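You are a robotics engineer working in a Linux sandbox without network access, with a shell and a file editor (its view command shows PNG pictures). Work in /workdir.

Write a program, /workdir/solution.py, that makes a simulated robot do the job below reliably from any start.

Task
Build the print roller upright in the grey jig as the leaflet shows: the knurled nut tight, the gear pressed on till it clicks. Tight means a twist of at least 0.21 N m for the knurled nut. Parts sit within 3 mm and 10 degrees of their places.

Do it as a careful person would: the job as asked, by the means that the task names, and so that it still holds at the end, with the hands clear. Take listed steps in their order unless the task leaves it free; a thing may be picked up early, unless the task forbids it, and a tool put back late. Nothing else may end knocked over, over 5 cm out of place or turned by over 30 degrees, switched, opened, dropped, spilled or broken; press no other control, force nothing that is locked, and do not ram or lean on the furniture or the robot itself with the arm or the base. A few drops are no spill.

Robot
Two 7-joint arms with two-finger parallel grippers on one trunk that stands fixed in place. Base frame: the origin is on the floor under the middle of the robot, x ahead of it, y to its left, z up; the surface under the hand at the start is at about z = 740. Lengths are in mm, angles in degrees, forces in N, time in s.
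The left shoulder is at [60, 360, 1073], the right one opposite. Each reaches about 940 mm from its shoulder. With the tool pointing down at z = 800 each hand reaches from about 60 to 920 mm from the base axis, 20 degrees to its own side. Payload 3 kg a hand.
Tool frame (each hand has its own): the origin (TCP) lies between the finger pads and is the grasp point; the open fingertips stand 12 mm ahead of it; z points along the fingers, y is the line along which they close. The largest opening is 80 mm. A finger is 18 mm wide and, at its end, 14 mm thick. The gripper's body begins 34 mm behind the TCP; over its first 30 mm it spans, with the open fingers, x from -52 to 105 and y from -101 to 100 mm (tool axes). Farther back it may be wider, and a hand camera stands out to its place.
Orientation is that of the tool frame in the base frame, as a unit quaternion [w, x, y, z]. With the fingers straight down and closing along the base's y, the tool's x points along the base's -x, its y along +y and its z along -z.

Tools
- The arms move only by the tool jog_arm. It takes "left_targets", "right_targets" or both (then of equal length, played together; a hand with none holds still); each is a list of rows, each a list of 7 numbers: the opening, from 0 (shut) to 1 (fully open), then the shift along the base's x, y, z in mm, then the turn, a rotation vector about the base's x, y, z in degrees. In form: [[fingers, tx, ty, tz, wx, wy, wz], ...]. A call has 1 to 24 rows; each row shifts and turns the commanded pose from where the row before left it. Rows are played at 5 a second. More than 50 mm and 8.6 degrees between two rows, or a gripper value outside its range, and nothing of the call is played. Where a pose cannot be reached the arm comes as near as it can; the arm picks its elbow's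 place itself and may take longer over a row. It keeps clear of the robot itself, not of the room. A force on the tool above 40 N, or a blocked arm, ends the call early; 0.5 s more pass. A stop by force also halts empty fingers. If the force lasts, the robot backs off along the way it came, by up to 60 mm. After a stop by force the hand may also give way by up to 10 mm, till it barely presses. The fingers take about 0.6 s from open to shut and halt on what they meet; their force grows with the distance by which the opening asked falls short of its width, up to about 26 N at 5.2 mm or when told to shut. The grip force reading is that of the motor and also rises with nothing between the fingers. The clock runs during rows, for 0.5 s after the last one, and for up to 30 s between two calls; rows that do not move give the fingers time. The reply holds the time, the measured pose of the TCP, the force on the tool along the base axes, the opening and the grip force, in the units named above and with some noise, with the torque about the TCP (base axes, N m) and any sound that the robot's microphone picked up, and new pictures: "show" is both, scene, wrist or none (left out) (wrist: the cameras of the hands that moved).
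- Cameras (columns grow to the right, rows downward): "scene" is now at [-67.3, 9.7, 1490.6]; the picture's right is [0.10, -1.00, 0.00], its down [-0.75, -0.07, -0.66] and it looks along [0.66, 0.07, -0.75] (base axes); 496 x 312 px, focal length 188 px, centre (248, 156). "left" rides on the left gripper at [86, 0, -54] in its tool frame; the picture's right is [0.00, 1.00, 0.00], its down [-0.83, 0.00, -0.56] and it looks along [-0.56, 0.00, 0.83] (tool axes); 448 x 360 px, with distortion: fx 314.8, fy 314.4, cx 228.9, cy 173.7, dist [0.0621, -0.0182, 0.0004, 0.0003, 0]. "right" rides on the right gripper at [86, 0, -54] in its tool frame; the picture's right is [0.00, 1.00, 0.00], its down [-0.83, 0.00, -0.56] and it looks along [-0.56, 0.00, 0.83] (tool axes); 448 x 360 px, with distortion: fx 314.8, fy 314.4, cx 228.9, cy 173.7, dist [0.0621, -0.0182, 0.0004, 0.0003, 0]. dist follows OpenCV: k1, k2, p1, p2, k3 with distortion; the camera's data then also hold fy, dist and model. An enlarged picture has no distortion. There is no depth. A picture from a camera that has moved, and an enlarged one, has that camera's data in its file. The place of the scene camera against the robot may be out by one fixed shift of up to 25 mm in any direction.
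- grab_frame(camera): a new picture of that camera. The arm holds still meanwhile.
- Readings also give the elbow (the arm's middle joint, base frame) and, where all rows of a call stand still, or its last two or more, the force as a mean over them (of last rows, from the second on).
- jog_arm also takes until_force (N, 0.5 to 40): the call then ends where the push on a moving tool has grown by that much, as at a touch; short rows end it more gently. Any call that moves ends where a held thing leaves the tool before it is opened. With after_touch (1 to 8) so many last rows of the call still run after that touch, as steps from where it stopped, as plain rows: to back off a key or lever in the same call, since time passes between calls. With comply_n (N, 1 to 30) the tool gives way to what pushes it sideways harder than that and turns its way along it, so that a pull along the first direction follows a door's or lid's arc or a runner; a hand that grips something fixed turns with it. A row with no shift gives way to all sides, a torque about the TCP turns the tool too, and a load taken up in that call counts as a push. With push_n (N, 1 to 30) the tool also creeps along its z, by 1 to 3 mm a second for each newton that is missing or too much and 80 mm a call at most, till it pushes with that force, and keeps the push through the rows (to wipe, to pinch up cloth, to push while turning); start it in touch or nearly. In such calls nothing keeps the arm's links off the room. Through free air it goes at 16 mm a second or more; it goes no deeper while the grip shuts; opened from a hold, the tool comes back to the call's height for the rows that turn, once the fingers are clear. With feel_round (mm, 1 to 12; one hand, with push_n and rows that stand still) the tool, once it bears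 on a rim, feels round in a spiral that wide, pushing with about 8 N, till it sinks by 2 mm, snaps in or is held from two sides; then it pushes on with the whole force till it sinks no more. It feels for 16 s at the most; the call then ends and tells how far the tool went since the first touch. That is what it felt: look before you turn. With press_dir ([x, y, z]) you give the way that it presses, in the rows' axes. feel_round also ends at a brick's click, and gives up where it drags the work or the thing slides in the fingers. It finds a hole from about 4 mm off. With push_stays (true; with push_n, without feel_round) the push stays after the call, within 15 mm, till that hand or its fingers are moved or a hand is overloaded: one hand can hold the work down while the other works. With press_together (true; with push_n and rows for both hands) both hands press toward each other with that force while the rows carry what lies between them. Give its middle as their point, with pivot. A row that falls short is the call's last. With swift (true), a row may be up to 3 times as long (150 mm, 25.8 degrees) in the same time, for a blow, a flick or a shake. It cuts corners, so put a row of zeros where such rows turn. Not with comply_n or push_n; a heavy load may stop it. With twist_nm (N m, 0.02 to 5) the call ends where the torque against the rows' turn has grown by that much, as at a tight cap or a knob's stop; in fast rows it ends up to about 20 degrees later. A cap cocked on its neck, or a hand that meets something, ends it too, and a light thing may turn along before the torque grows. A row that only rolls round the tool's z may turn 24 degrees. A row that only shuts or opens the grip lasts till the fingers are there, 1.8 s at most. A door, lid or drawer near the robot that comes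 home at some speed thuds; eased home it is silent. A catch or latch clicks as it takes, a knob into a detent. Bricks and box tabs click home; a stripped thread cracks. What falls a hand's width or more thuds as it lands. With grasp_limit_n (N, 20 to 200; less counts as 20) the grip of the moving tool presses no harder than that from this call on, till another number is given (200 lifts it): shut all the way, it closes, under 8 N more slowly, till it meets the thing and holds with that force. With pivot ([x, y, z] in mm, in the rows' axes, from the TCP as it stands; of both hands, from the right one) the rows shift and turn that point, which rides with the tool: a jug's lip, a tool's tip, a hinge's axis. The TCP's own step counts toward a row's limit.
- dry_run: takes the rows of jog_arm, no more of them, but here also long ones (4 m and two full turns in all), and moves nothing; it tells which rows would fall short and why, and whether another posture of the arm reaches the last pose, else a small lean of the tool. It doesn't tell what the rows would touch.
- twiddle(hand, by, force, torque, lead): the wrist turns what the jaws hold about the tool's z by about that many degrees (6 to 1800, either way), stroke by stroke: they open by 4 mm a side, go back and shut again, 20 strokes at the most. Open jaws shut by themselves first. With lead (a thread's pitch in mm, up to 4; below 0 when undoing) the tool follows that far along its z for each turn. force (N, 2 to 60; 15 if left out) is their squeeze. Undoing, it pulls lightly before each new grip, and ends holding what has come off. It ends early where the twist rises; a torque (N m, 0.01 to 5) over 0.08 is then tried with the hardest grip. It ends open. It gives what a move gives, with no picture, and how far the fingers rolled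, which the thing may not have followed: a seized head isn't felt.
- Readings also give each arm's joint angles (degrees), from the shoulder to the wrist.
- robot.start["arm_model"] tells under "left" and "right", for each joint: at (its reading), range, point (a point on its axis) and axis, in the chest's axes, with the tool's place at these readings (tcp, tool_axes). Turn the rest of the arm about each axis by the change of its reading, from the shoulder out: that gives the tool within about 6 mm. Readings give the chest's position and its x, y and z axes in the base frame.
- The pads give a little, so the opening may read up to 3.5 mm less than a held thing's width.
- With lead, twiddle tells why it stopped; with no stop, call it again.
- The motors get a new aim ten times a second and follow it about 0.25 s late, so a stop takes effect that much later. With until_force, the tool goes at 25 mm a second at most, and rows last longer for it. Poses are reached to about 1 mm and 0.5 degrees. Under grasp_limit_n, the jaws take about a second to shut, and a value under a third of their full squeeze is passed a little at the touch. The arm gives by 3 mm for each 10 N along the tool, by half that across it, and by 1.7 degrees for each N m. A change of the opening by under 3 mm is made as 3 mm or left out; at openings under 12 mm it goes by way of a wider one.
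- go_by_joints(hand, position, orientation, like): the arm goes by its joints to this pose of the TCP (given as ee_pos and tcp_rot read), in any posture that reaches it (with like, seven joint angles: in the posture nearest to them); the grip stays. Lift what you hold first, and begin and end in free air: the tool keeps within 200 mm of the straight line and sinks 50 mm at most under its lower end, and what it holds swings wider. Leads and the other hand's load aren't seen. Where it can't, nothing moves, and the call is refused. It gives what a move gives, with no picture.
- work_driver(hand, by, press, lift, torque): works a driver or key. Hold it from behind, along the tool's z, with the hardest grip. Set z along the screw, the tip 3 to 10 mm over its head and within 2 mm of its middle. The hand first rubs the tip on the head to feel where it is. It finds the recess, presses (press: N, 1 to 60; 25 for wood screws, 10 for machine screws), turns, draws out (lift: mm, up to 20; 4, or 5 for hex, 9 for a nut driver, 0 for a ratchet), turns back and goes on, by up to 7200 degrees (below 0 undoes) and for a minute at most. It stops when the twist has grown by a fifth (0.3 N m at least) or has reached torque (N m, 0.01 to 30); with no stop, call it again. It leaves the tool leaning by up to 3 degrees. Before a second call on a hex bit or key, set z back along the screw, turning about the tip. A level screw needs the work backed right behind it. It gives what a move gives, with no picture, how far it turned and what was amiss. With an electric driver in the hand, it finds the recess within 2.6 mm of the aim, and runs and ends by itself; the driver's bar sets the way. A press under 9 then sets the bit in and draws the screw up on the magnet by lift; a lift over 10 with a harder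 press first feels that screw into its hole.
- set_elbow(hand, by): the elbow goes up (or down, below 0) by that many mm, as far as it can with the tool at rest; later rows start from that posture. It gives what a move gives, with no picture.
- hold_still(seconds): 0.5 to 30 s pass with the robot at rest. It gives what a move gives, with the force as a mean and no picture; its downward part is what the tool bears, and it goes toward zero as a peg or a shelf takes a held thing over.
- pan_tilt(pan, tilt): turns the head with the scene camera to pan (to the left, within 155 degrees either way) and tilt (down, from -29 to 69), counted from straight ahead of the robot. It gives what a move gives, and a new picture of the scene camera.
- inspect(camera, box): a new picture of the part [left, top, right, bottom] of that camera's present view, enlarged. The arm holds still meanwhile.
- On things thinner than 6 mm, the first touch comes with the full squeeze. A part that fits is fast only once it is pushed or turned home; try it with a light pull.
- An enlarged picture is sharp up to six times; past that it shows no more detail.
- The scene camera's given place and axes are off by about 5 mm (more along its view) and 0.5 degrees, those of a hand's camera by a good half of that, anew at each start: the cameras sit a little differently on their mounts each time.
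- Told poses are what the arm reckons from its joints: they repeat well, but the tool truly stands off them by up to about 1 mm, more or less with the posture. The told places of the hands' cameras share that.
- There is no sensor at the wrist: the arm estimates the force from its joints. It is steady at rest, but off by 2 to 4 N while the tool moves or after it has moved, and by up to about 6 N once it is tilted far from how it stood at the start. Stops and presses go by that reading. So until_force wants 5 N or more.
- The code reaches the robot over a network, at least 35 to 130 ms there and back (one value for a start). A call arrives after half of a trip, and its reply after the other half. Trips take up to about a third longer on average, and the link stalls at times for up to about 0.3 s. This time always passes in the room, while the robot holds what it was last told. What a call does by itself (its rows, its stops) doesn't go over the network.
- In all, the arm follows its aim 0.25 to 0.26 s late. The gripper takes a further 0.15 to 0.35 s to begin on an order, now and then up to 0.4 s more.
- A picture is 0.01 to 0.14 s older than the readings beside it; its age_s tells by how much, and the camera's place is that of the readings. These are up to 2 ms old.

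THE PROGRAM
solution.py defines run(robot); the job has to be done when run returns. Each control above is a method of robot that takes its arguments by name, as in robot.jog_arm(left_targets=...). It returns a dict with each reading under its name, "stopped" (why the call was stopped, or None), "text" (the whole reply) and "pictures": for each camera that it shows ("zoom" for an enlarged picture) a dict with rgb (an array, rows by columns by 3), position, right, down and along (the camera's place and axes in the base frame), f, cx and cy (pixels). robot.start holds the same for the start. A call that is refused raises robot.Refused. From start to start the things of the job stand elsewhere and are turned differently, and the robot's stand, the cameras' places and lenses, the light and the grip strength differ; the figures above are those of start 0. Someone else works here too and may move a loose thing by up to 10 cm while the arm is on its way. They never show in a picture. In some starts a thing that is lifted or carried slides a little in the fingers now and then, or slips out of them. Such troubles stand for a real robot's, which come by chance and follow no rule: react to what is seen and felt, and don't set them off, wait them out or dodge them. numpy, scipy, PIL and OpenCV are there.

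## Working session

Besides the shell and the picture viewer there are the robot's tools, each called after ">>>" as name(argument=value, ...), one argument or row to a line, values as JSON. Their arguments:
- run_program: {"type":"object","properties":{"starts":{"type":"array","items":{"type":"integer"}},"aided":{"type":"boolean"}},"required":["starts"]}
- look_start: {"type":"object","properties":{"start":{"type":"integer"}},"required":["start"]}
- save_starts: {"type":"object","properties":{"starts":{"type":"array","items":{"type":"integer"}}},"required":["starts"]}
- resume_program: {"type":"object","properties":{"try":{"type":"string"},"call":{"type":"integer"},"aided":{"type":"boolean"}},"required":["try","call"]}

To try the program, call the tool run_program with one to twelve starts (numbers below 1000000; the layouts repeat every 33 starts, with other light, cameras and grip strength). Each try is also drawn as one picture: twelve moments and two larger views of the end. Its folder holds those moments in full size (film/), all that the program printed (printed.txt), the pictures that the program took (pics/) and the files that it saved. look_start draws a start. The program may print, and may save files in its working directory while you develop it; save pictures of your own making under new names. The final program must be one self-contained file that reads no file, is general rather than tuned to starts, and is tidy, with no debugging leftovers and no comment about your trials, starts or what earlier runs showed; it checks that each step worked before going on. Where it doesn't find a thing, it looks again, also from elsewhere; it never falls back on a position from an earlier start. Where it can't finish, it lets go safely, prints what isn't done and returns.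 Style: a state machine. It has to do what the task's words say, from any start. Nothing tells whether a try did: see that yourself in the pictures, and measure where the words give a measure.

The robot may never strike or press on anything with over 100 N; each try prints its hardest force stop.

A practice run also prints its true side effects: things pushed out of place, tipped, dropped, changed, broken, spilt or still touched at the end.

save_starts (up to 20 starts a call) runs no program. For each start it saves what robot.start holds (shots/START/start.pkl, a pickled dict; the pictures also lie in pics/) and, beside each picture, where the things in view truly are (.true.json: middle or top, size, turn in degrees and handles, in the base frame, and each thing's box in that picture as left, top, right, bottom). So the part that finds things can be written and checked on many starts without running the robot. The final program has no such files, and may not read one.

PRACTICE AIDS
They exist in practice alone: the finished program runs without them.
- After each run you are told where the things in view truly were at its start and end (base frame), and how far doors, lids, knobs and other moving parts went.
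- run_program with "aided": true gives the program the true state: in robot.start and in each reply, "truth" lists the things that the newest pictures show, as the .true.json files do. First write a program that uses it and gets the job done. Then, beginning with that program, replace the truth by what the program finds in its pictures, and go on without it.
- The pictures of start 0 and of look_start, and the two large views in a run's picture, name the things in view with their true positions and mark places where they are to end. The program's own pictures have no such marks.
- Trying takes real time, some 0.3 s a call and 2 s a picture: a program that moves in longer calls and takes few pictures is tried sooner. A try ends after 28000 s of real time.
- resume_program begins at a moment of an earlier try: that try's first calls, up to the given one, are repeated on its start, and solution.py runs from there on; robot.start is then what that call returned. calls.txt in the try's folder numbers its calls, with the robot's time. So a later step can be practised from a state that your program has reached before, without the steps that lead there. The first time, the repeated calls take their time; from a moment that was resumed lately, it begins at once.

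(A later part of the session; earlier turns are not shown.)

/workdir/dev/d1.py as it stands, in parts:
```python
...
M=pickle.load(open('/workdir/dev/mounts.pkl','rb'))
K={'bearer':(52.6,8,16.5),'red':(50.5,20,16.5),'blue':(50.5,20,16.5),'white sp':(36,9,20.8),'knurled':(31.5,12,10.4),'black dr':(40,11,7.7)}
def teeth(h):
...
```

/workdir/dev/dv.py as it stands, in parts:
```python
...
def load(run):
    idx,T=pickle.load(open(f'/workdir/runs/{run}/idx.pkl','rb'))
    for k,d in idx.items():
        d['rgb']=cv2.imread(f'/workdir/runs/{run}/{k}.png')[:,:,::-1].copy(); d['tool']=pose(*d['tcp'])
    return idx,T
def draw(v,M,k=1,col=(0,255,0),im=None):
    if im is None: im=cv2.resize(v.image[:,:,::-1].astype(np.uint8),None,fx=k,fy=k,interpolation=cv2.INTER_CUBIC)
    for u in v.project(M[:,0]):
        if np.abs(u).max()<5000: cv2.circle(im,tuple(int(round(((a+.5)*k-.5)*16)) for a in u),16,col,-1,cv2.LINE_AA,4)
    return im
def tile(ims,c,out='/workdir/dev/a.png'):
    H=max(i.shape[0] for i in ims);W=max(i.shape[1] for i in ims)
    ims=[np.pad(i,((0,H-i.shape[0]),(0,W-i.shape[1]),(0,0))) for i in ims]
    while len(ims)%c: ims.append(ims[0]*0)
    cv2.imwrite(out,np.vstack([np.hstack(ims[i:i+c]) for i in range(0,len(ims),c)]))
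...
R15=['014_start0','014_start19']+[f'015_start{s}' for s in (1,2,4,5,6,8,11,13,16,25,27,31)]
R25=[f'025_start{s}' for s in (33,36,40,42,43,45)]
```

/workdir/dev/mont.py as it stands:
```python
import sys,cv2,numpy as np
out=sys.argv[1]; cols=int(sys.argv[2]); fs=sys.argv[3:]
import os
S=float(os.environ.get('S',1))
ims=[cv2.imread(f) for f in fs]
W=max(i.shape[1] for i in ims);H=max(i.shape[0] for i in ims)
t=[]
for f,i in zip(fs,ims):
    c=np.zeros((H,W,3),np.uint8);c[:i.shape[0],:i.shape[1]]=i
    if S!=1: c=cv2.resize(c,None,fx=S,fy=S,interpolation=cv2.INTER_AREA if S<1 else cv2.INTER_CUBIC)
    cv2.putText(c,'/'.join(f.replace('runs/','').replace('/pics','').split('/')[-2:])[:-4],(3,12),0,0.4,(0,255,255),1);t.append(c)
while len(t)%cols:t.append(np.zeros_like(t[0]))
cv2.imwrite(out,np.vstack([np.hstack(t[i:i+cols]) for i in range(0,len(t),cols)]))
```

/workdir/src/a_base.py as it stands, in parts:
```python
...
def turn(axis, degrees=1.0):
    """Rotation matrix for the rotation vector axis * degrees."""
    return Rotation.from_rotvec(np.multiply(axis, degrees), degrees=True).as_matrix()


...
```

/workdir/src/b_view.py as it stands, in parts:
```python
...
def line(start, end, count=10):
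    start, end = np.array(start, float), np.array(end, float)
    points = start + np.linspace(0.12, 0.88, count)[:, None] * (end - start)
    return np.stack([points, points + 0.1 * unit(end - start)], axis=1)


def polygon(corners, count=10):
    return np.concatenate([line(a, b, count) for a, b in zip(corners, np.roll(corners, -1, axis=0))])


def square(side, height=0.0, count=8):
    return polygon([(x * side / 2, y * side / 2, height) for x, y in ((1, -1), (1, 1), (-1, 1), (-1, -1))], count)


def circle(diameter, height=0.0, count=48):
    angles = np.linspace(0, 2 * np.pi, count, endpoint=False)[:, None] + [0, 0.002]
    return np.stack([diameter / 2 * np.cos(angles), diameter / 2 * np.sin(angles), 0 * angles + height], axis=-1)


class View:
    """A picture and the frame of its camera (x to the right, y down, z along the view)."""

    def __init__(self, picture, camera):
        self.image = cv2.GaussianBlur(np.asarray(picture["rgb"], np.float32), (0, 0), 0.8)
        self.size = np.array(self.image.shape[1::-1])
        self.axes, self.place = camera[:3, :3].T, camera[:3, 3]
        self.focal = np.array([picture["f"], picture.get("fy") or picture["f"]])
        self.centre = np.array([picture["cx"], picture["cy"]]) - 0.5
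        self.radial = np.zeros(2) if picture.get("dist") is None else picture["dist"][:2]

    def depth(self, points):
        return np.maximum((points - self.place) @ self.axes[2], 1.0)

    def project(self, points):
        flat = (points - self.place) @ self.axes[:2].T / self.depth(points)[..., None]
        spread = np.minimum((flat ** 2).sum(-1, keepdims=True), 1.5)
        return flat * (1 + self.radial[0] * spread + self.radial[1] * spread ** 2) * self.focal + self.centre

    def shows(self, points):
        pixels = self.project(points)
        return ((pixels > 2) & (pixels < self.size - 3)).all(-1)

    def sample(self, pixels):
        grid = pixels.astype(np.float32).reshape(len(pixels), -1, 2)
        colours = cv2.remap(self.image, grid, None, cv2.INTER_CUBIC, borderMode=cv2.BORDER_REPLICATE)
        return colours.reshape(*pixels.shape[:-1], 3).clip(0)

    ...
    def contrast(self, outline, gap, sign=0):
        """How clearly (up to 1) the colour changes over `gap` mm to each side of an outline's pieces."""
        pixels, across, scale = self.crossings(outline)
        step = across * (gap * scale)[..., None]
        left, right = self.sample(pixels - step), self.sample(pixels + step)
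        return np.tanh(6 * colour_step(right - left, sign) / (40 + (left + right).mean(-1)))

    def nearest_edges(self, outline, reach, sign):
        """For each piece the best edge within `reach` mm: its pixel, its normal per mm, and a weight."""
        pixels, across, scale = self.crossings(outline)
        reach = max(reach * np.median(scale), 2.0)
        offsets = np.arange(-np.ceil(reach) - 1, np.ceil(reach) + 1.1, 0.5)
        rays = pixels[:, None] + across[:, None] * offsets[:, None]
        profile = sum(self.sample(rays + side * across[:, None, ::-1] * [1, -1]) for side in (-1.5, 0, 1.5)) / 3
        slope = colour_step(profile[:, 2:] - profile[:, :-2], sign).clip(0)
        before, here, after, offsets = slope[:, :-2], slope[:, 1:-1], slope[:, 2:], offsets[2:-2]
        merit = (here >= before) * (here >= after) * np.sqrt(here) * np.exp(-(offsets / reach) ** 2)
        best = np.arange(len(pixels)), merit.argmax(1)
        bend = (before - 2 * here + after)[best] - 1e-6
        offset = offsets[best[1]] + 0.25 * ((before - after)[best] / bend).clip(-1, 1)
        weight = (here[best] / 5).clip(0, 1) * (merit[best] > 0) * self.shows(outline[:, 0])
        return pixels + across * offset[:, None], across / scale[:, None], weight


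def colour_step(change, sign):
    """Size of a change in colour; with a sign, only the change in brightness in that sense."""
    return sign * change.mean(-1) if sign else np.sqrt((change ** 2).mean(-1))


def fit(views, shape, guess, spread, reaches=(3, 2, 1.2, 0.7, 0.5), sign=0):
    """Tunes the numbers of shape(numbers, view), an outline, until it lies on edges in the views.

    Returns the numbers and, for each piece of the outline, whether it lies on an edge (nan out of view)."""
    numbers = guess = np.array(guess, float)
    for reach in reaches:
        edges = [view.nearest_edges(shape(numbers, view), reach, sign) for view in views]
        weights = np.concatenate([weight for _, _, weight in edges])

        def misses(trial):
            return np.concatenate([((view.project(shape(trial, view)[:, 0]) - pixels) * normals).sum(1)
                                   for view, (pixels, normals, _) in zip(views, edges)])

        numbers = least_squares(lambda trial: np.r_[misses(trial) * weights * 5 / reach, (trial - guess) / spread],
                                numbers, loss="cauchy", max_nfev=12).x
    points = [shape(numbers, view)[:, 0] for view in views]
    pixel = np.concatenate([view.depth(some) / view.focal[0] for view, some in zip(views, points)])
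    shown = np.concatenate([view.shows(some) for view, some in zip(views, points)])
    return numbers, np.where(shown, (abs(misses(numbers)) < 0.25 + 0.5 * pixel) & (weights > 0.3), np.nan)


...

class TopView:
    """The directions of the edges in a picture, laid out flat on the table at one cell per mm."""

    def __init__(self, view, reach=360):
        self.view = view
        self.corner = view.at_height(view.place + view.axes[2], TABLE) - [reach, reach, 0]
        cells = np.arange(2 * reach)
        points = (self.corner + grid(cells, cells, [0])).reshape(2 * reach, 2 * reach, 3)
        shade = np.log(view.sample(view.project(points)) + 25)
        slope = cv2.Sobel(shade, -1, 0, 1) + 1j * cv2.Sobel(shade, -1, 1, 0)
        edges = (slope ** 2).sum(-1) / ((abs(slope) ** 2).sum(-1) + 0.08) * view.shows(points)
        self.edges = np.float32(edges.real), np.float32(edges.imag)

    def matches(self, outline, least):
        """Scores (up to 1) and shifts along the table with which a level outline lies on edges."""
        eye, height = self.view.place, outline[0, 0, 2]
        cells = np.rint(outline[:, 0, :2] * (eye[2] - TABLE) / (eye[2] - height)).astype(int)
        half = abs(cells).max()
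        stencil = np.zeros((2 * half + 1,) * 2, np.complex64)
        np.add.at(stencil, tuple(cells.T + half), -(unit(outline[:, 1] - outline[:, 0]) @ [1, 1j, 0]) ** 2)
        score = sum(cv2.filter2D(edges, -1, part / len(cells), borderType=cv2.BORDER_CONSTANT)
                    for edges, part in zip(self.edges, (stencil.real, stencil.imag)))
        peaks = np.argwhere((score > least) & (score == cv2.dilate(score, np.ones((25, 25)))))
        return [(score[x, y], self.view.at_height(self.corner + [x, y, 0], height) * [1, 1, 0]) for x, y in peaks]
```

View /workdir/dev/a.png

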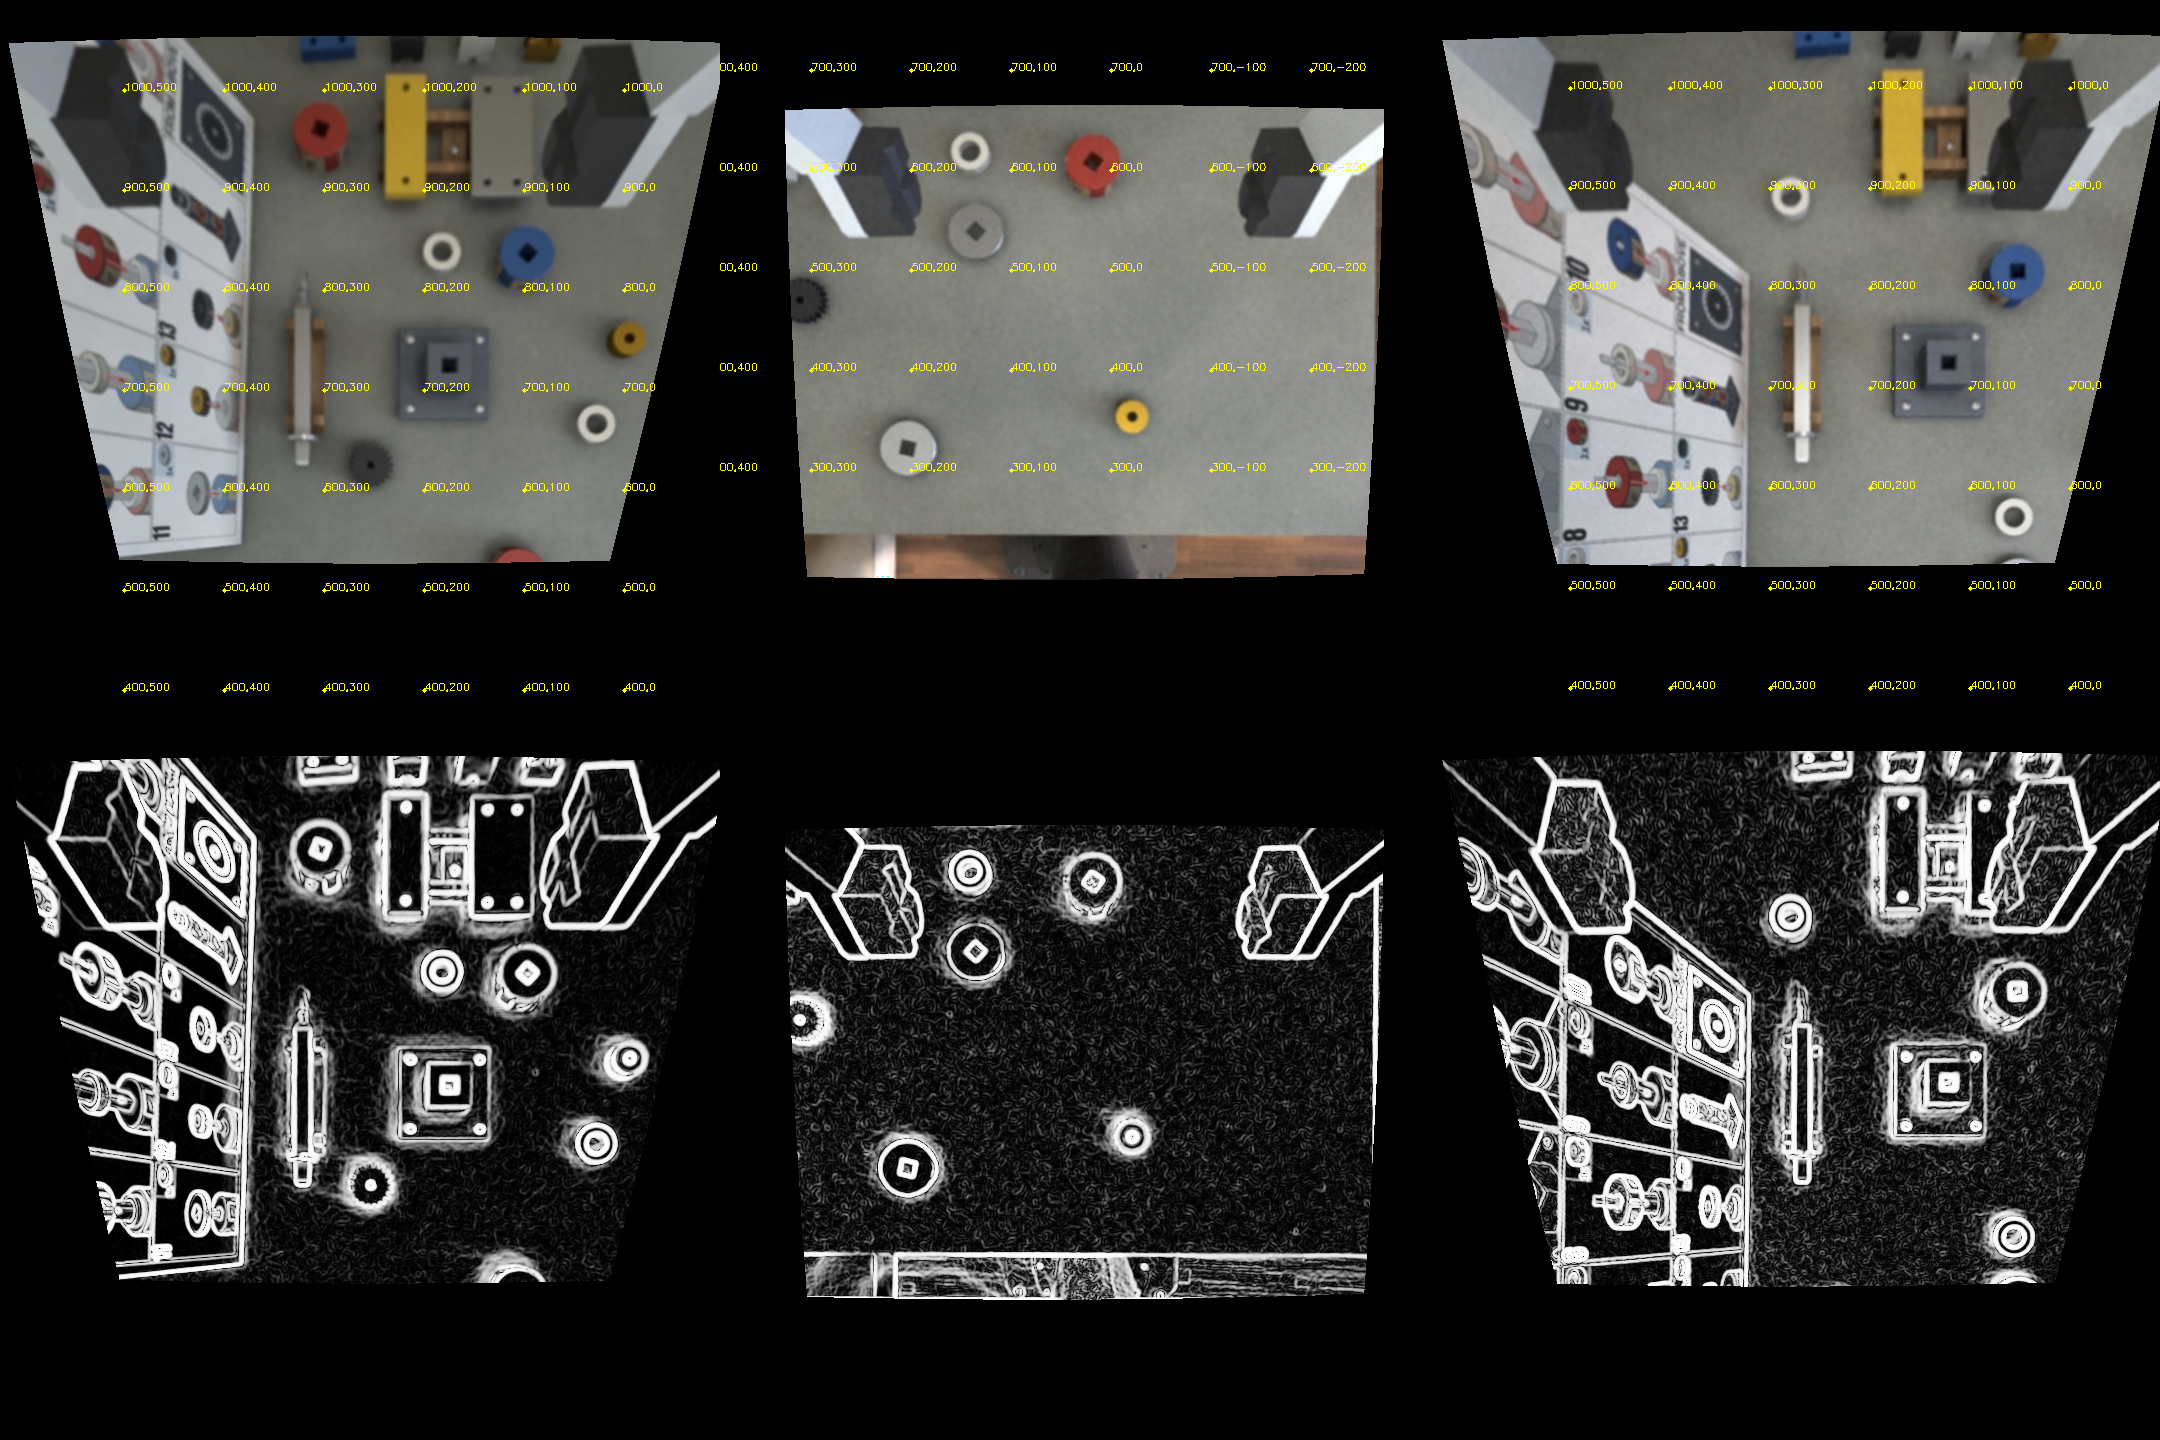

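```bash
cd /workdir && python - <<'EOF'
s=open('src/b_view.py').read()
s=s.replace("""        edges = (slope ** 2).sum(-1) / ((abs(slope) ** 2).sum(-1) + 0.08) * view.shows(points)
""","""        strongest = cv2.dilate((abs(slope) ** 2).sum(-1), np.ones((5, 5)))
        edges = (slope ** 2).sum(-1) / (strongest + 0.08) * view.shows(points)
""")
open('src/b_view.py','w').write(s)
EOF
cd dev && sed -i "s/'black dr':(40,/'black dr':(43.5,/" d1.py && python d1.py
```

```text
0.12153887748718262 0.23900604248046875
bearer 52 
 min [ 0.52  0.24 -0.12 -0.06  0.01 -1.38] 
 p10 [ 0.62  0.46  0.14 -0.03  0.01 -1.17] 
 med [ 0.68  1.44  0.33  0.01  0.04 -0.97] 
 max [ 0.73  3.63  0.61  0.03  0.09 -0.61]
  fp 173 [(0.67, 'red print', 6), (0.66, 'blue prin', 6), (0.65, 'red print', 6), (0.65, 'blue prin', 13), (0.65, 'blue prin', 9), (0.65, 'blue prin', 8), (0.64, 'red print', 6), (0.64, 'blue prin', 9)]
red 45 
 min [ 0.43  0.12 -0.4   0.72 -0.13 -2.17] 
 p10 [ 0.49  0.83 -0.37  0.75 -0.11 -1.65] 
 med [ 0.56  1.73 -0.31  0.82 -0.08 -1.21] 
 max [ 0.61  4.73 -0.19  0.91 -0.04 -0.79]
  fp 213 [(0.68, 'bearer di', 8), (0.61, 'bearer di', 6), (0.6, 'bearer di', 9), (0.59, 'bearer di', 7), (0.59, 'bearer di', 6), (0.59, 'bearer di', 6), (0.58, 'bearer di', 7), (0.57, 'bearer di', 7)]
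blue 59 
 min [ 0.49  0.15 -0.35 -0.5   0.39 -2.42] 
 p10 [ 0.52  0.66 -0.31 -0.43  0.42 -1.77] 
 med [ 0.56  1.5  -0.26 -0.35  0.45 -1.13] 
 max [ 0.62  4.1  -0.2  -0.27  0.53 -0.75]
  fp 195 [(0.68, 'bearer di', 8), (0.61, 'bearer di', 6), (0.6, 'bearer di', 9), (0.59, 'bearer di', 7), (0.59, 'bearer di', 6), (0.59, 'bearer di', 6), (0.58, 'bearer di', 7), (0.57, 'bearer di', 7)]
white sp 92 
 min [ 0.52  0.1   0.31 -0.07 -0.01 -1.32] 
 p10 [ 0.67  0.63  0.43 -0.   -0.   -1.11] 
 med [ 0.72  1.61  0.51  0.02  0.01 -0.98] 
 max [ 0.8   4.47  0.66  0.04  0.12 -0.76]
  fp 107 [(0.47, 'knurled n', 2), (0.46, 'knurled n', 3), (0.45, 'knurled n', 1), (0.45, 'knurled n', 0), (0.44, 'knurled n', 4), (0.44, 'knurled n', 2), (0.43, 'leaflet', 34), (0.43, 'knurled n', 5)]
knurled 29 
 min [ 0.47  0.08 -0.48  0.14 -1.08 -2.04] 
 p10 [ 0.64  0.21 -0.37  0.23 -1.05 -1.6 ] 
 med [ 0.74  1.4  -0.19  0.26 -0.97 -1.18] 
 max [ 0.79  5.66  0.15  0.3  -0.74 -0.18]
  fp 133 [(0.45, 'leaflet', 34), (0.44, 'leaflet', 37), (0.44, 'leaflet', 36), (0.44, 'leaflet', 36), (0.43, 'leaflet', 37), (0.43, 'leaflet', 37), (0.42, 'leaflet', 36), (0.42, 'black dri', 150)]
black dr 30 
 min [ 0.    1.07 -0.85 -0.03  0.03 -1.64] 
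 p10 [ 0.    1.23 -0.82 -0.01  0.04 -1.25] 
 med [ 0.38  2.42 -0.72  0.01  0.05 -0.84] 
 max [ 0.63  9.   -0.42  0.03  0.07 -0.16]
  fp 186 [(0.49, 'square sp', 120), (0.46, 'knurled n', 1), (0.46, 'knurled n', 0), (0.44, 'knurled n', 3), (0.44, 'knurled n', 2), (0.44, 'knurled n', 1), (0.44, 'knurled n', 0), (0.44, 'black dri', 149)]
```

```bash
cd /workdir/dev && cat > d3.py <<'EOF'
from dv import *
M=pickle.load(open('/workdir/dev/mounts.pkl','rb'))
def teeth(h):
    c=[(r*np.cos((i+a)*np.pi/10),r*np.sin((i+a)*np.pi/10),h) for i in range(20) for r,a in((18,-.34),(22,-.16),(22,.16),(18,.34))]
    return polygon(c,1)
def rect(x0,x1,w,z,n): return np.concatenate([line((x0,-w,z),(x1,-w,z),n),line((x1,w,z),(x0,w,z),n)])
z=772
TM={'gearteeth':('black dr',np.concatenate([teeth(751),circle(7.7,751,24)]),(0,6,12),(0,0)),
 'gear44':('black dr',np.concatenate([circle(45,747,64),circle(7.7,747,8)]),(0,),(0,0)),
 'gear47':('black dr',np.concatenate([circle(47,745,64)]),(0,),(0,0)),
 'jig':('square sp',np.concatenate([square(40,770,12),square(13.5,770,6)]),range(0,90,10),(2,-135)),
 'plate':('square sp',np.concatenate([square(90,745,20)]+[circle(8,745,12)+[34*a,34*b,0] for a in(-1,1) for b in(-1,1)]),range(0,90,5),(2,-135)),
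 'spindle':('square sp',np.concatenate([rect(-70,60,7,z,24),rect(-90,-70,6,z,8),line((-90,-6,z),(-90,6,z),8),line((-70,-14,z),(-70,14,z),10),line((-65,-14,z),(-65,14,z),10),line((54,-7,z),(54,7,z),6),rect(58,90,4,z,6)]),range(0,360,30),(0,0))}
st={k:[] for k in TM}; fp={k:[] for k in TM}
for run in R15+R25:
    idx,T=load(run)
    for s in ('s0','s1','s2','s3','leafA','s'):
        if s not in idx: continue
        d=idx[s]; v=View(d,d['tool']@M[run]); tv=TopView(v)
        for k,(name,o,yaws,off) in TM.items():
            ms=[(sc,p,y) for y in yaws for sc,p in tv.matches(o@turn(Z,y).T,0.2)]
            tr=[np.array(c)+[*off,0] for (n,c) in T if n.startswith(name)]
            for c in tr:
                u=v.project(o[:,0]+c*[1,1,0])
                if not v.shows(o[:,0]+c*[1,1,0]).all() or ((u[:,1]>255)&(abs(u[:,0]-228)>105)).any(): continue
                if name[0]=='s' and s=='s0':continue
                b=sorted([(sc,np.linalg.norm((p-c)[:2]),y) for sc,p,y in ms if np.linalg.norm((p-c)[:2])<7])
                st[k].append(b[-1] if b else (0,9,0))
                if s=='s': print(k,np.array(st[k][-1]),end=';')
            f=sorted((round(float(sc),2),y,run[4:],s,(p-tr[0])[:2].astype(int).tolist()) for sc,p,y in ms if tr and all(np.linalg.norm((p-c)[:2])>7 for c in tr))
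            fp[k]+=f[-1:]
print()
for k in TM:
    a=np.array(st[k]); print(k,len(a),'\n min',a.min(0),'\n p10',np.percentile(a,10,axis=0),'\n med',np.median(a,0),'\n max',a.max(0))
    print('  fp',sorted(fp[k])[::-1][:6])
EOF
python d3.py
```

```text
jig [0.75 1.22 0.  ];plate [0.49 2.95 0.  ];spindle [0.61 0.32 0.  ];jig [0.72 2.28 0.  ];plate [0.43 0.89 0.  ];spindle [0.63 5.11 0.  ];jig [0.72 1.74 0.  ];plate [0.43 3.44 0.  ];spindle [0.6  1.23 0.  ];jig [0.77 2.41 0.  ];plate [0.43 2.19 0.  ];spindle [0.59 4.68 0.  ];jig [0.75 0.26 0.  ];plate [0.45 1.82 0.  ];spindle [0.63 3.24 0.  ];jig [0.64 2.58 0.  ];plate [0.49 2.76 0.  ];spindle [0.58 5.46 0.  ];
gearteeth 30 
 min [0.   0.15 0.  ] 
 p10 [0.2  0.68 0.  ] 
 med [0.23 1.75 6.  ] 
 max [ 0.31  9.   12.  ]
  fp [(0.23, 12, 'start25', 's1', [-111, -322]), (0.23, 12, 'start1', 's0', [216, -153]), (0.23, 12, 'start0', 's1', [-59, -6]), (0.23, 6, 'start31', 's2', [98, -9]), (0.23, 0, 'start1', 's1', [215, -152]), (0.22, 12, 'start6', 's2', [122, -253])]
gear44 30 
 min [0.22 0.27 0.  ] 
 p10 [0.27 0.74 0.  ] 
 med [0.42 2.03 0.  ] 
 max [0.6  4.11 0.  ]
  fp [(0.46, 0, 'start2', 'leafA', [407, 144]), (0.45, 0, 'start19', 'leafA', [8, -209]), (0.44, 0, 'start6', 'leafA', [-140, 150]), (0.43, 0, 'start5', 'leafA', [19, 296]), (0.42, 0, 'start6', 's3', [208, -68]), (0.42, 0, 'start31', 'leafA', [166, 467])]
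gear47 30 
 min [0.22 0.5  0.  ] 
 p10 [0.25 0.87 0.  ] 
 med [0.35 2.55 0.  ] 
 max [0.68 5.42 0.  ]
  fp [(0.49, 0, 'start6', 'leafA', [177, 367]), (0.49, 0, 'start2', 'leafA', [443, 334]), (0.49, 0, 'start13', 'leafA', [259, 355]), (0.48, 0, 'start5', 'leafA', [321, 647]), (0.48, 0, 'start0', 'leafA', [217, 503]), (0.47, 0, 'start31', 'leafA', [166, 468])]
jig 47 
 min [0.59 0.26 0.  ] 
 p10 [0.63 0.69 0.  ] 
 med [0.72 1.65 0.  ] 
 max [0.81 4.87 0.  ]
  fp [(0.51, 0, 'start31', 's3', [198, 4]), (0.51, 0, 'start25', 's3', [198, 3]), (0.5, 0, 'start2', 's3', [200, 1]), (0.48, 0, 'start8', 's3', [197, 4]), (0.48, 0, 'start6', 's3', [199, -1]), (0.48, 0, 'start5', 's3', [196, 3])]
plate 42 
 min [0.36 0.59 0.  ] 
 p10 [0.41 1.02 0.  ] 
 med [0.45 2.29 0.  ] 
 max [0.57 4.88 0.  ]
  fp [(0.36, 0, 'start36', 's', [-104, 239]), (0.36, 0, 'start27', 's3', [-74, 242]), (0.34, 0, 'start31', 's0', [-523, 221]), (0.33, 0, 'start6', 's3', [-115, 240]), (0.33, 0, 'start40', 's', [-98, 233]), (0.33, 0, 'start33', 's', [-109, 224])]
spindle 34 
 min [0.51 0.32 0.  ] 
 p10 [0.55 0.9  0.  ] 
 med [0.6  2.45 0.  ] 
 max [0.65 5.46 0.  ]
  fp [(0.5, 180, 'start2', 's3', [-34, 0]), (0.49, 180, 'start4', 'leafA', [-12, 1]), (0.48, 180, 'start6', 's3', [-36, -2]), (0.48, 180, 'start5', 's3', [-35, 0]), (0.48, 180, 'start27', 's3', [-12, 0]), (0.48, 180, 'start13', 's3', [-36, 0])]
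```

```bash
cd /workdir && sed -i 's|shade = np.log(view.sample(view.project(points)) + 25)|shade = cv2.GaussianBlur(np.log(view.sample(view.project(points)) + 25), (0, 0), 1.5)|; s|(strongest + 0.08)|(strongest + 0.04)|' src/b_view.py && cd dev && sed -i "s/'black dr':(43.5,/'black dr':(43,/" d1.py && python d1.py | cut -c1-200 && python d3.py | tail -18 | cut -c1-250
```

```text
0.10312056541442871 0.2310783863067627
bearer 52 
 min [ 0.62  0.24 -0.12 -0.06  0.01 -1.38] 
 p10 [ 0.75  0.53  0.14 -0.03  0.01 -1.17] 
 med [ 0.8   1.45  0.33  0.01  0.04 -0.97] 
 max [ 0.85  3.63  0.61  0.03  0.09 -0.61]
  fp 329 [(0.77, 'red print', 6), (0.75, 'red print', 7), (0.75, 'red print', 6), (0.75, 'blue prin', 8), (0.75, 'blue prin', 8), (0.75, 'blue prin', 6), (0.75, 'blue prin', 6), (0.74, 'red print', 11
red 45 
 min [ 0.59  0.1  -0.4   0.72 -0.13 -2.17] 
 p10 [ 0.65  0.67 -0.37  0.75 -0.11 -1.65] 
 med [ 0.68  1.73 -0.31  0.82 -0.08 -1.21] 
 max [ 0.71  4.73 -0.19  0.91 -0.04 -0.79]
  fp 338 [(0.78, 'bearer di', 6), (0.77, 'bearer di', 9), (0.77, 'bearer di', 8), (0.73, 'bearer di', 7), (0.73, 'bearer di', 7), (0.73, 'bearer di', 6), (0.72, 'bearer di', 7), (0.72, 'bearer di', 7)
blue 59 
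 min [ 0.64  0.15 -0.35 -0.5   0.39 -2.42] 
 p10 [ 0.66  0.71 -0.31 -0.43  0.42 -1.77] 
 med [ 0.69  1.51 -0.26 -0.35  0.45 -1.13] 
 max [ 0.74  3.97 -0.2  -0.27  0.53 -0.75]
  fp 321 [(0.78, 'bearer di', 6), (0.77, 'bearer di', 9), (0.77, 'bearer di', 8), (0.73, 'bearer di', 7), (0.73, 'bearer di', 7), (0.73, 'bearer di', 6), (0.72, 'bearer di', 7), (0.72, 'bearer di', 7)
white sp 92 
 min [ 0.59  0.1   0.31 -0.07 -0.01 -1.32] 
 p10 [ 0.75  0.67  0.43 -0.   -0.   -1.11] 
 med [ 0.83  1.66  0.51  0.02  0.01 -0.98] 
 max [ 0.89  4.47  0.66  0.04  0.12 -0.76]
  fp 171 [(0.56, 'knurled n', 3), (0.56, 'knurled n', 1), (0.54, 'knurled n', 3), (0.54, 'knurled n', 3), (0.54, 'knurled n', 2), (0.54, 'knurled n', 2), (0.53, 'knurled n', 5), (0.53, 'knurled n', 4)
knurled 29 
 min [ 0.5   0.08 -0.48  0.14 -1.08 -2.04] 
 p10 [ 0.71  0.21 -0.37  0.23 -1.05 -1.6 ] 
 med [ 0.82  1.29 -0.19  0.26 -0.97 -1.18] 
 max [ 0.87  5.66  0.15  0.3  -0.74 -0.18]
  fp 295 [(0.53, 'leaflet', 34), (0.52, 'square sp', 118), (0.51, 'leaflet', 36), (0.51, 'leaflet', 36), (0.5, 'leaflet', 38), (0.5, 'leaflet', 36), (0.5, 'leaflet', 36), (0.48, 'leaflet', 37)]
black dr 30 
 min [ 0.43  0.15 -0.85 -0.04  0.03 -1.64] 
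 p10 [ 0.49  0.64 -0.82 -0.01  0.04 -1.25] 
 med [ 0.56  1.87 -0.72  0.01  0.05 -0.84] 
 max [ 0.78  4.3  -0.43  0.03  0.06 -0.16]
  fp 332 [(0.58, 'square sp', 156), (0.56, 'square sp', 119), (0.56, 'leaflet', 180), (0.56, 'knurled n', 0), (0.55, 'knurled n', 3), (0.55, 'knurled n', 2), (0.55, 'knurled n', 1), (0.55, 'knurled n'
jig 47 
 min [0.63 0.26 0.  ] 
 p10 [0.67 0.69 0.  ] 
 med [0.74 1.45 0.  ] 
 max [0.82 4.87 0.  ]
  fp [(0.56, 0, 'start2', 's3', [200, 1]), (0.55, 0, 'start25', 's3', [198, 3]), (0.54, 0, 'start31', 's3', [198, 4]), (0.52, 0, 'start8', 's3', [197, 4]), (0.51, 0, 'start6', 's3', [199, -2]), (0.51, 0, 'start5', 's3', [196, 2])]
plate 42 
 min [0.39 0.21 0.  ] 
 p10 [0.41 1.02 0.  ] 
 med [0.48 2.31 0.  ] 
 max [0.6  5.86 0.  ]
  fp [(0.4, 0, 'start36', 's', [-105, 239]), (0.37, 0, 'start27', 's3', [-73, 242]), (0.36, 0, 'start31', 's0', [-523, 221]), (0.35, 0, 'start40', 's', [-98, 234]), (0.35, 0, 'start33', 's', [-109, 224]), (0.34, 0, 'start5', 's1', [-524, 32])]
spindle 34 
 min [0.54 0.13 0.  ] 
 p10 [0.57 0.83 0.  ] 
 med [0.6 2.  0. ] 
 max [0.66 5.11 0.  ]
  fp [(0.52, 180, 'start2', 's3', [-34, 0]), (0.52, 180, 'start13', 's3', [-36, 0]), (0.5, 180, 'start4', 'leafA', [-12, 1]), (0.49, 180, 'start31', 's3', [-34, 0]), (0.49, 180, 'start31', 's2', [-11, 2]), (0.49, 180, 'start27', 's3', [-12, 0])]
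```

```bash
cd /workdir && cp -r src dev/src_old && cat > src/a_base.py <<'EOF'
"""Builds the print roller upright in its jig: spindle, discs, rings and spacers, knurled nut, drive gear."""
import itertools
from dataclasses import dataclass, field
from functools import cache

import cv2
import numpy as np
from numpy.linalg import inv, norm
from scipy.optimize import least_squares
from scipy.spatial.transform import Rotation

TABLE = 740.0
X, Y, Z = np.eye(3)


# ---------------------------------------------------------------- geometry (mm and degrees; frames are 4 x 4)

def turn(axis, degrees=1.0):
    """Rotation matrix for the rotation vector axis * degrees."""
    return Rotation.from_rotvec(np.multiply(axis, degrees), degrees=True).as_matrix()


def pose(place=(0, 0, 0), axes=np.eye(3)):
    frame = np.zeros(np.shape(place)[:-1] + (4, 4))
    frame[..., :3, :3], frame[..., :3, 3], frame[..., 3, 3] = axes, place, 1
    return frame


def shifted(frame, by):
    """The frame moved along the base's axes."""
    return pose(by) @ frame


def nudged(frame, by):
    """The frame moved along (by[:3]) and turned about (by[3:]) its own axes."""
    by = np.asarray(by, float)
    return frame @ pose(by[..., :3], turn(by[..., 3:]))


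def step_between(start, end):
    """The shift and the rotation vector, in the base's axes, that lead from one frame to another."""
    spin = Rotation.from_matrix(end[..., :3, :3] @ np.swapaxes(start[..., :3, :3], -1, -2))
    return np.concatenate([end[..., :3, 3] - start[..., :3, 3], spin.as_rotvec(degrees=True)], axis=-1)


def apply(frames, points):
    """Points given in a frame, or in each of several frames, in the base's axes."""
    moved = np.reshape(points, (-1, 3)) @ np.swapaxes(frames[..., :3, :3], -1, -2) + frames[..., None, :3, 3]
    return moved.reshape(frames.shape[:-2] + np.shape(points))


def unit(vectors):
    return vectors / np.maximum(norm(vectors, axis=-1, keepdims=True), 1e-9)


def wrap(degrees, period=360.0):
    return (degrees + period / 2) % period - period / 2


def heading(vector):
    return np.degrees(np.arctan2(vector[1], vector[0]))


def span(reach, step):
    return np.arange(-reach, reach + 1e-6, step)


def grid(*axes):
    return np.stack(np.meshgrid(*axes, indexing="ij"), axis=-1).reshape(-1, len(axes))
EOF
python - <<'EOF'
s=open('/workdir/src/b_view.py').read()
a=s.index('def fit(views'); b=s.index('class TopView')
new='''def search(views, outline, frame, nudges, gap, sign=0):
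    """Of the frame's nudged variants, the one that puts an outline on the clearest edges."""
    frames = nudged(frame, nudges)
    trials = apply(frames, outline)
    return frames[sum(view.contrast(trials, gap, sign).sum(1) for view in views).argmax()]


def settle(views, outline, frame, spread, reaches=(2, 1.2, 0.7, 0.5), sign=0):
    """Nudges a frame, each way by about its `spread` at most, until an outline lies on edges in the views.

    Returns the frame and the share of the outline's visible pieces that lie on an edge."""
    nudge = np.zeros(6)
    for reach in reaches:
        placed = apply(nudged(frame, nudge * spread), outline)
        edges = [view.nearest_edges(placed, reach, sign) for view in views]
        weights = np.concatenate([weight for _, _, weight in edges])

        def misses(trial):
            points = apply(nudged(frame, trial * spread), outline[:, 0])
            return np.concatenate([((view.project(points) - pixels) * normals).sum(1)
                                   for view, (pixels, normals, _) in zip(views, edges)])

        nudge = least_squares(lambda trial: np.r_[misses(trial) * weights * 5 / reach, trial],
                              nudge, loss="cauchy", max_nfev=12).x
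    pixel = np.concatenate([view.depth(placed[:, 0]) / view.focal[0] for view in views])
    shown = sum(view.shows(placed[:, 0]).sum() for view in views)
    on_edge = (abs(misses(nudge)) < 0.25 + 0.5 * pixel) & (weights > 0.3)
    return nudged(frame, nudge * spread), on_edge.sum() / max(shown, len(outline) / 2)


'''
s=s[:a]+new+s[b:]
s=s.replace('''        return np.tanh(6 * colour_step(right - left, sign) / (40 + (left + right).mean(-1)))
''','''        clarity = np.tanh(6 * colour_step(right - left, sign) / (40 + (left + right).mean(-1)))
        return clarity * self.holds(pixels)
''')
s=s.replace('''    def shows(self, points):
        pixels = self.project(points)
        return ((pixels > 2) & (pixels < self.size - 3)).all(-1)
''','''    def holds(self, pixels):
        """Whether pixels lie in the picture, and not in its lower corners, which the open fingers cover."""
        sight = (pixels - self.centre) / self.focal
        covered = (abs(sight[..., 0]) > 0.36) & (sight[..., 1] > 0.27)
        return ((pixels > 2) & (pixels < self.size - 3)).all(-1) & ~covered

    def shows(self, points):
        return self.holds(self.project(points))
''')
s=s.replace("* self.shows(outline[:, 0])\n        return pixels + across","* self.holds(pixels)\n        return pixels + across")
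s=s.replace('''        grid = pixels.astype(np.float32).reshape(len(pixels), -1, 2)
        colours = cv2.remap(self.image, grid,''','''        places = pixels.astype(np.float32).reshape(len(pixels), -1, 2)
        colours = cv2.remap(self.image, places,''')
open('/workdir/src/b_view.py','w').write(s)
EOF
cat > src/c_find.py <<'EOF'


CAMERA_MOUNT = pose((86, 0, -54), turn(Y, -34.2) @ turn(Z, 90))


def true_mount(picture):
    """Where a hand camera really sits on its tool, from the seams of the open fingers' pads in its picture."""
    view = View(picture, CAMERA_MOUNT, fingers_hide=False)
    seam = np.concatenate([line((8.8, 49.4, -5.6), (8.8, 49.4, 10)), line((-8.8, 48.1, -5.6), (8.8, 48.1, -5.6))])
    seams = np.concatenate([seam, seam[:, ::-1] * [1, -1, 1]])
    seams = apply(inv(CAMERA_MOUNT), seams)
    seen = search([view], seams, CAMERA_MOUNT, grid(span(7, 1), span(7, 1), span(10, 2), 0, 0, 0), 1.0, sign=1)
    seen, share = settle([view], seams, seen, (5, 5, 5, 0, 0, 0), (1.5, 1, 0.5), sign=1)
    return CAMERA_MOUNT @ inv(seen) @ CAMERA_MOUNT if share > 0.6 else None
EOF
python - <<'EOF'
s=open('/workdir/src/b_view.py').read()
s=s.replace("def __init__(self, picture, camera):","def __init__(self, picture, camera, fingers_hide=True):\n        self.fingers_hide = fingers_hide")
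s=s.replace("covered = (abs(sight[..., 0]) > 0.36) & (sight[..., 1] > 0.27)","covered = (abs(sight[..., 0]) > 0.36) & (sight[..., 1] > 0.27) & self.fingers_hide")
open('/workdir/src/b_view.py','w').write(s)
EOF
cd dev && cat > d4.py <<'EOF'
from dv import *
M=pickle.load(open('/workdir/dev/mounts.pkl','rb'))
up=turn(X,62)@Y
o=np.concatenate([line((210,0,0),(-210,0,0),20),line((-210,0,0),-210*X+200*up,10),line(210*X+200*up,(210,0,0),10)])
ims=[]
for run in R15:
    idx,T=load(run)
    m=true_mount(idx['s1'])
    vs=[View(idx[s],idx[s]['tool']@M[run]) for s in ('s0','s3','leafA') if s in idx]
    S=np.array([k[1] for k in T if 'spindle' in k[0]][-1]); J=S+[2,-135,1]
    L=[t for k,t in T.items() if 'leaflet' in k[0]][-1]
    t0=time.time()
    f=search(vs,o,pose((J[0],J[1]+220,TABLE)),grid(span(240,10),span(120,10),0,0,0,span(12,3)),8,1)
    f=search(vs,o,f,grid(span(12,2),span(12,2),0,0,0,span(3,0.6)),2.5,1)
    t1=time.time()
    g,sh=settle(vs,o,f,(5,5,0,3,0,1),(3,2),1)
    tr=nudged(pose(L['centre'],turn(Z,L['yaw'])),(0,-96.5,-133,0,0,0))
    print(run,(m-M[run])[:3,3],step_between(tr,f),step_between(tr,g),round(sh,2),round(t1-t0,2))
    ims.append(draw(vs[-1],apply(g,o)))
tile(ims,4)
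EOF
python d4.py
```

```text
014_start0 [0. 0. 0.] [-1.68  0.49  0.    0.    0.   -0.4 ] [-1.71  1.24  0.    0.29  0.   -0.43] 0.84 0.62
014_start19 [ 0. -0.  0.] [1.32 3.49 0.   0.   0.   0.2 ] [ 0.82  5.12  0.   -3.34 -0.06  0.1 ] 0.68 0.57
015_start1 [-0. -0. -0.] [0.37 2.48 0.   0.   0.   0.2 ] [-0.73  1.91  0.    0.96  0.07  0.07] 0.59 0.53
015_start2 [-0. -0. -0.] [1.68 0.17 0.   0.   0.   0.4 ] [ 2.35 -0.08  0.   -0.45  0.01  0.46] 0.57 0.59
015_start4 [0. 0. 0.] [-0.68  2.49  0.    0.    0.    0.2 ] [-0.76  2.29  0.    0.77  0.01  0.58] 0.82 0.56
015_start5 [ 0. -0.  0.] [-0.63  2.44  0.    0.    0.    0.2 ] [-0.27  1.16  0.   -0.64  0.02 -0.  ] 0.63 0.56
015_start6 [-0. -0.  0.] [ 1.47 -1.67  0.    0.    0.    0.2 ] [ 2.56 -1.17  0.   -0.15  0.    0.21] 0.47 0.57
015_start8 [ 0. -0. -0.] [-1.69  2.64  0.    0.    0.   -0.2 ] [-0.42  1.88  0.   -2.77 -0.09  0.08] 0.66 0.52
015_start11 [0. 0. 0.] [-2.68  2.49  0.    0.    0.    0.2 ] [-2.44  3.55  0.   -2.29 -0.04  0.21] 0.6 0.52
015_start13 [0.   0.   0.01] [-1.   1.5  0.   0.   0.  -0.6] [-1.03  1.67  0.    0.73 -0.   -0.46] 0.58 0.46
015_start16 [ 0. -0.  0.] [-0.89  5.27  0.    0.    0.    0.8 ] [-0.85  5.61  0.    1.46  0.04  0.63] 0.83 0.57
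015_start25 [-0.  0.  0.] [-0.21  1.48  0.    0.    0.   -0.8 ] [-0.38  1.85  0.   -0.23  0.01 -0.55] 0.56 0.58
015_start27 [ 0. -0. -0.] [0.  0.5 0.  0.  0.  0. ] [-0.32  1.3   0.    0.77  0.   -0.25] 0.8 0.58
015_start31 [ 0. -0. -0.] [-0.67  2.12  0.    0.    0.   -0.2 ] [ 0.41  0.81  0.   -0.88 -0.03  0.02] 0.57 0.53
```

```bash
cd /workdir && ls runs/009_start0 runs/018_start0 runs/019_start0 runs/023_start0 | tr '\n' ' '; python dev/mont.py dev/a.png 4 runs/009_start0/a*.png runs/018_start0/[hi]0.png runs/018_start0/[hi]1.png runs/023_start0/[hi].png runs/019_start0/[hi]9.png
```

```text
runs/009_start0: a0.pkl a0.png a1.pkl a1.png a2.pkl a2.png a3.pkl a3.png a4.pkl a4.png a5.pkl a5.png calls.txt film film.png pics printed.txt r0.pkl r0.png r1.pkl r1.png r5.pkl r5.png s5.pkl s5.png solution.py  runs/018_start0: a0.pkl a0.png a1.pkl a1.png a2.pkl a2.png a3.pkl a3.png b0.pkl b0.png b1.pkl b1.png b2.pkl b2.png b3.pkl b3.png c0.pkl c0.png c1.pkl c1.png c2.pkl c2.png c3.pkl c3.png calls.txt film film.png h0.pkl h0.png h1.pkl h1.png h2.pkl h2.png h3.pkl h3.png i0.pkl i0.png i1.pkl i1.png i2.pkl i2.png i3.pkl i3.png pics printed.txt solution.py  runs/019_start0: a3.pkl a3.png a4.pkl a4.png a5.pkl a5.png a6.pkl a6.png a7.pkl a7.png a8.pkl a8.png a9.pkl a9.png b3.pkl b3.png b4.pkl b4.png b5.pkl b5.png b6.pkl b6.png b7.pkl b7.png b8.pkl b8.png c3.pkl c3.png c4.pkl c4.png c5.pkl c5.png c6.pkl c6.png c7.pkl c7.png c8.pkl c8.png calls.txt film film.png h3.pkl h3.png h4.pkl h4.png h5.pkl h5.png h6.pkl h6.png h7.pkl h7.png h8.pkl h8.png h9.pkl h9.png i3.pkl i3.png i4.pkl i4.png i5.pkl i5.png i6.pkl i6.png i7.pkl i7.png i8.pkl i8.png i9.pkl i9.png pics printed.txt solution.py  runs/023_start0: a.pkl a.png b.pkl b.png c0.pkl c0.png c1.pkl c1.png c10.pkl c10.png c11.pkl c11.png c2.pkl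 c2.png c3.pkl c3.png c4.pkl c4.png c5.pkl c5.png c6.pkl c6.png c7.pkl c7.png c8.pkl c8.png c9.pkl c9.png calls.txt film film.png h.pkl h.png i.pkl i.png pics printed.txt solution.py 
```

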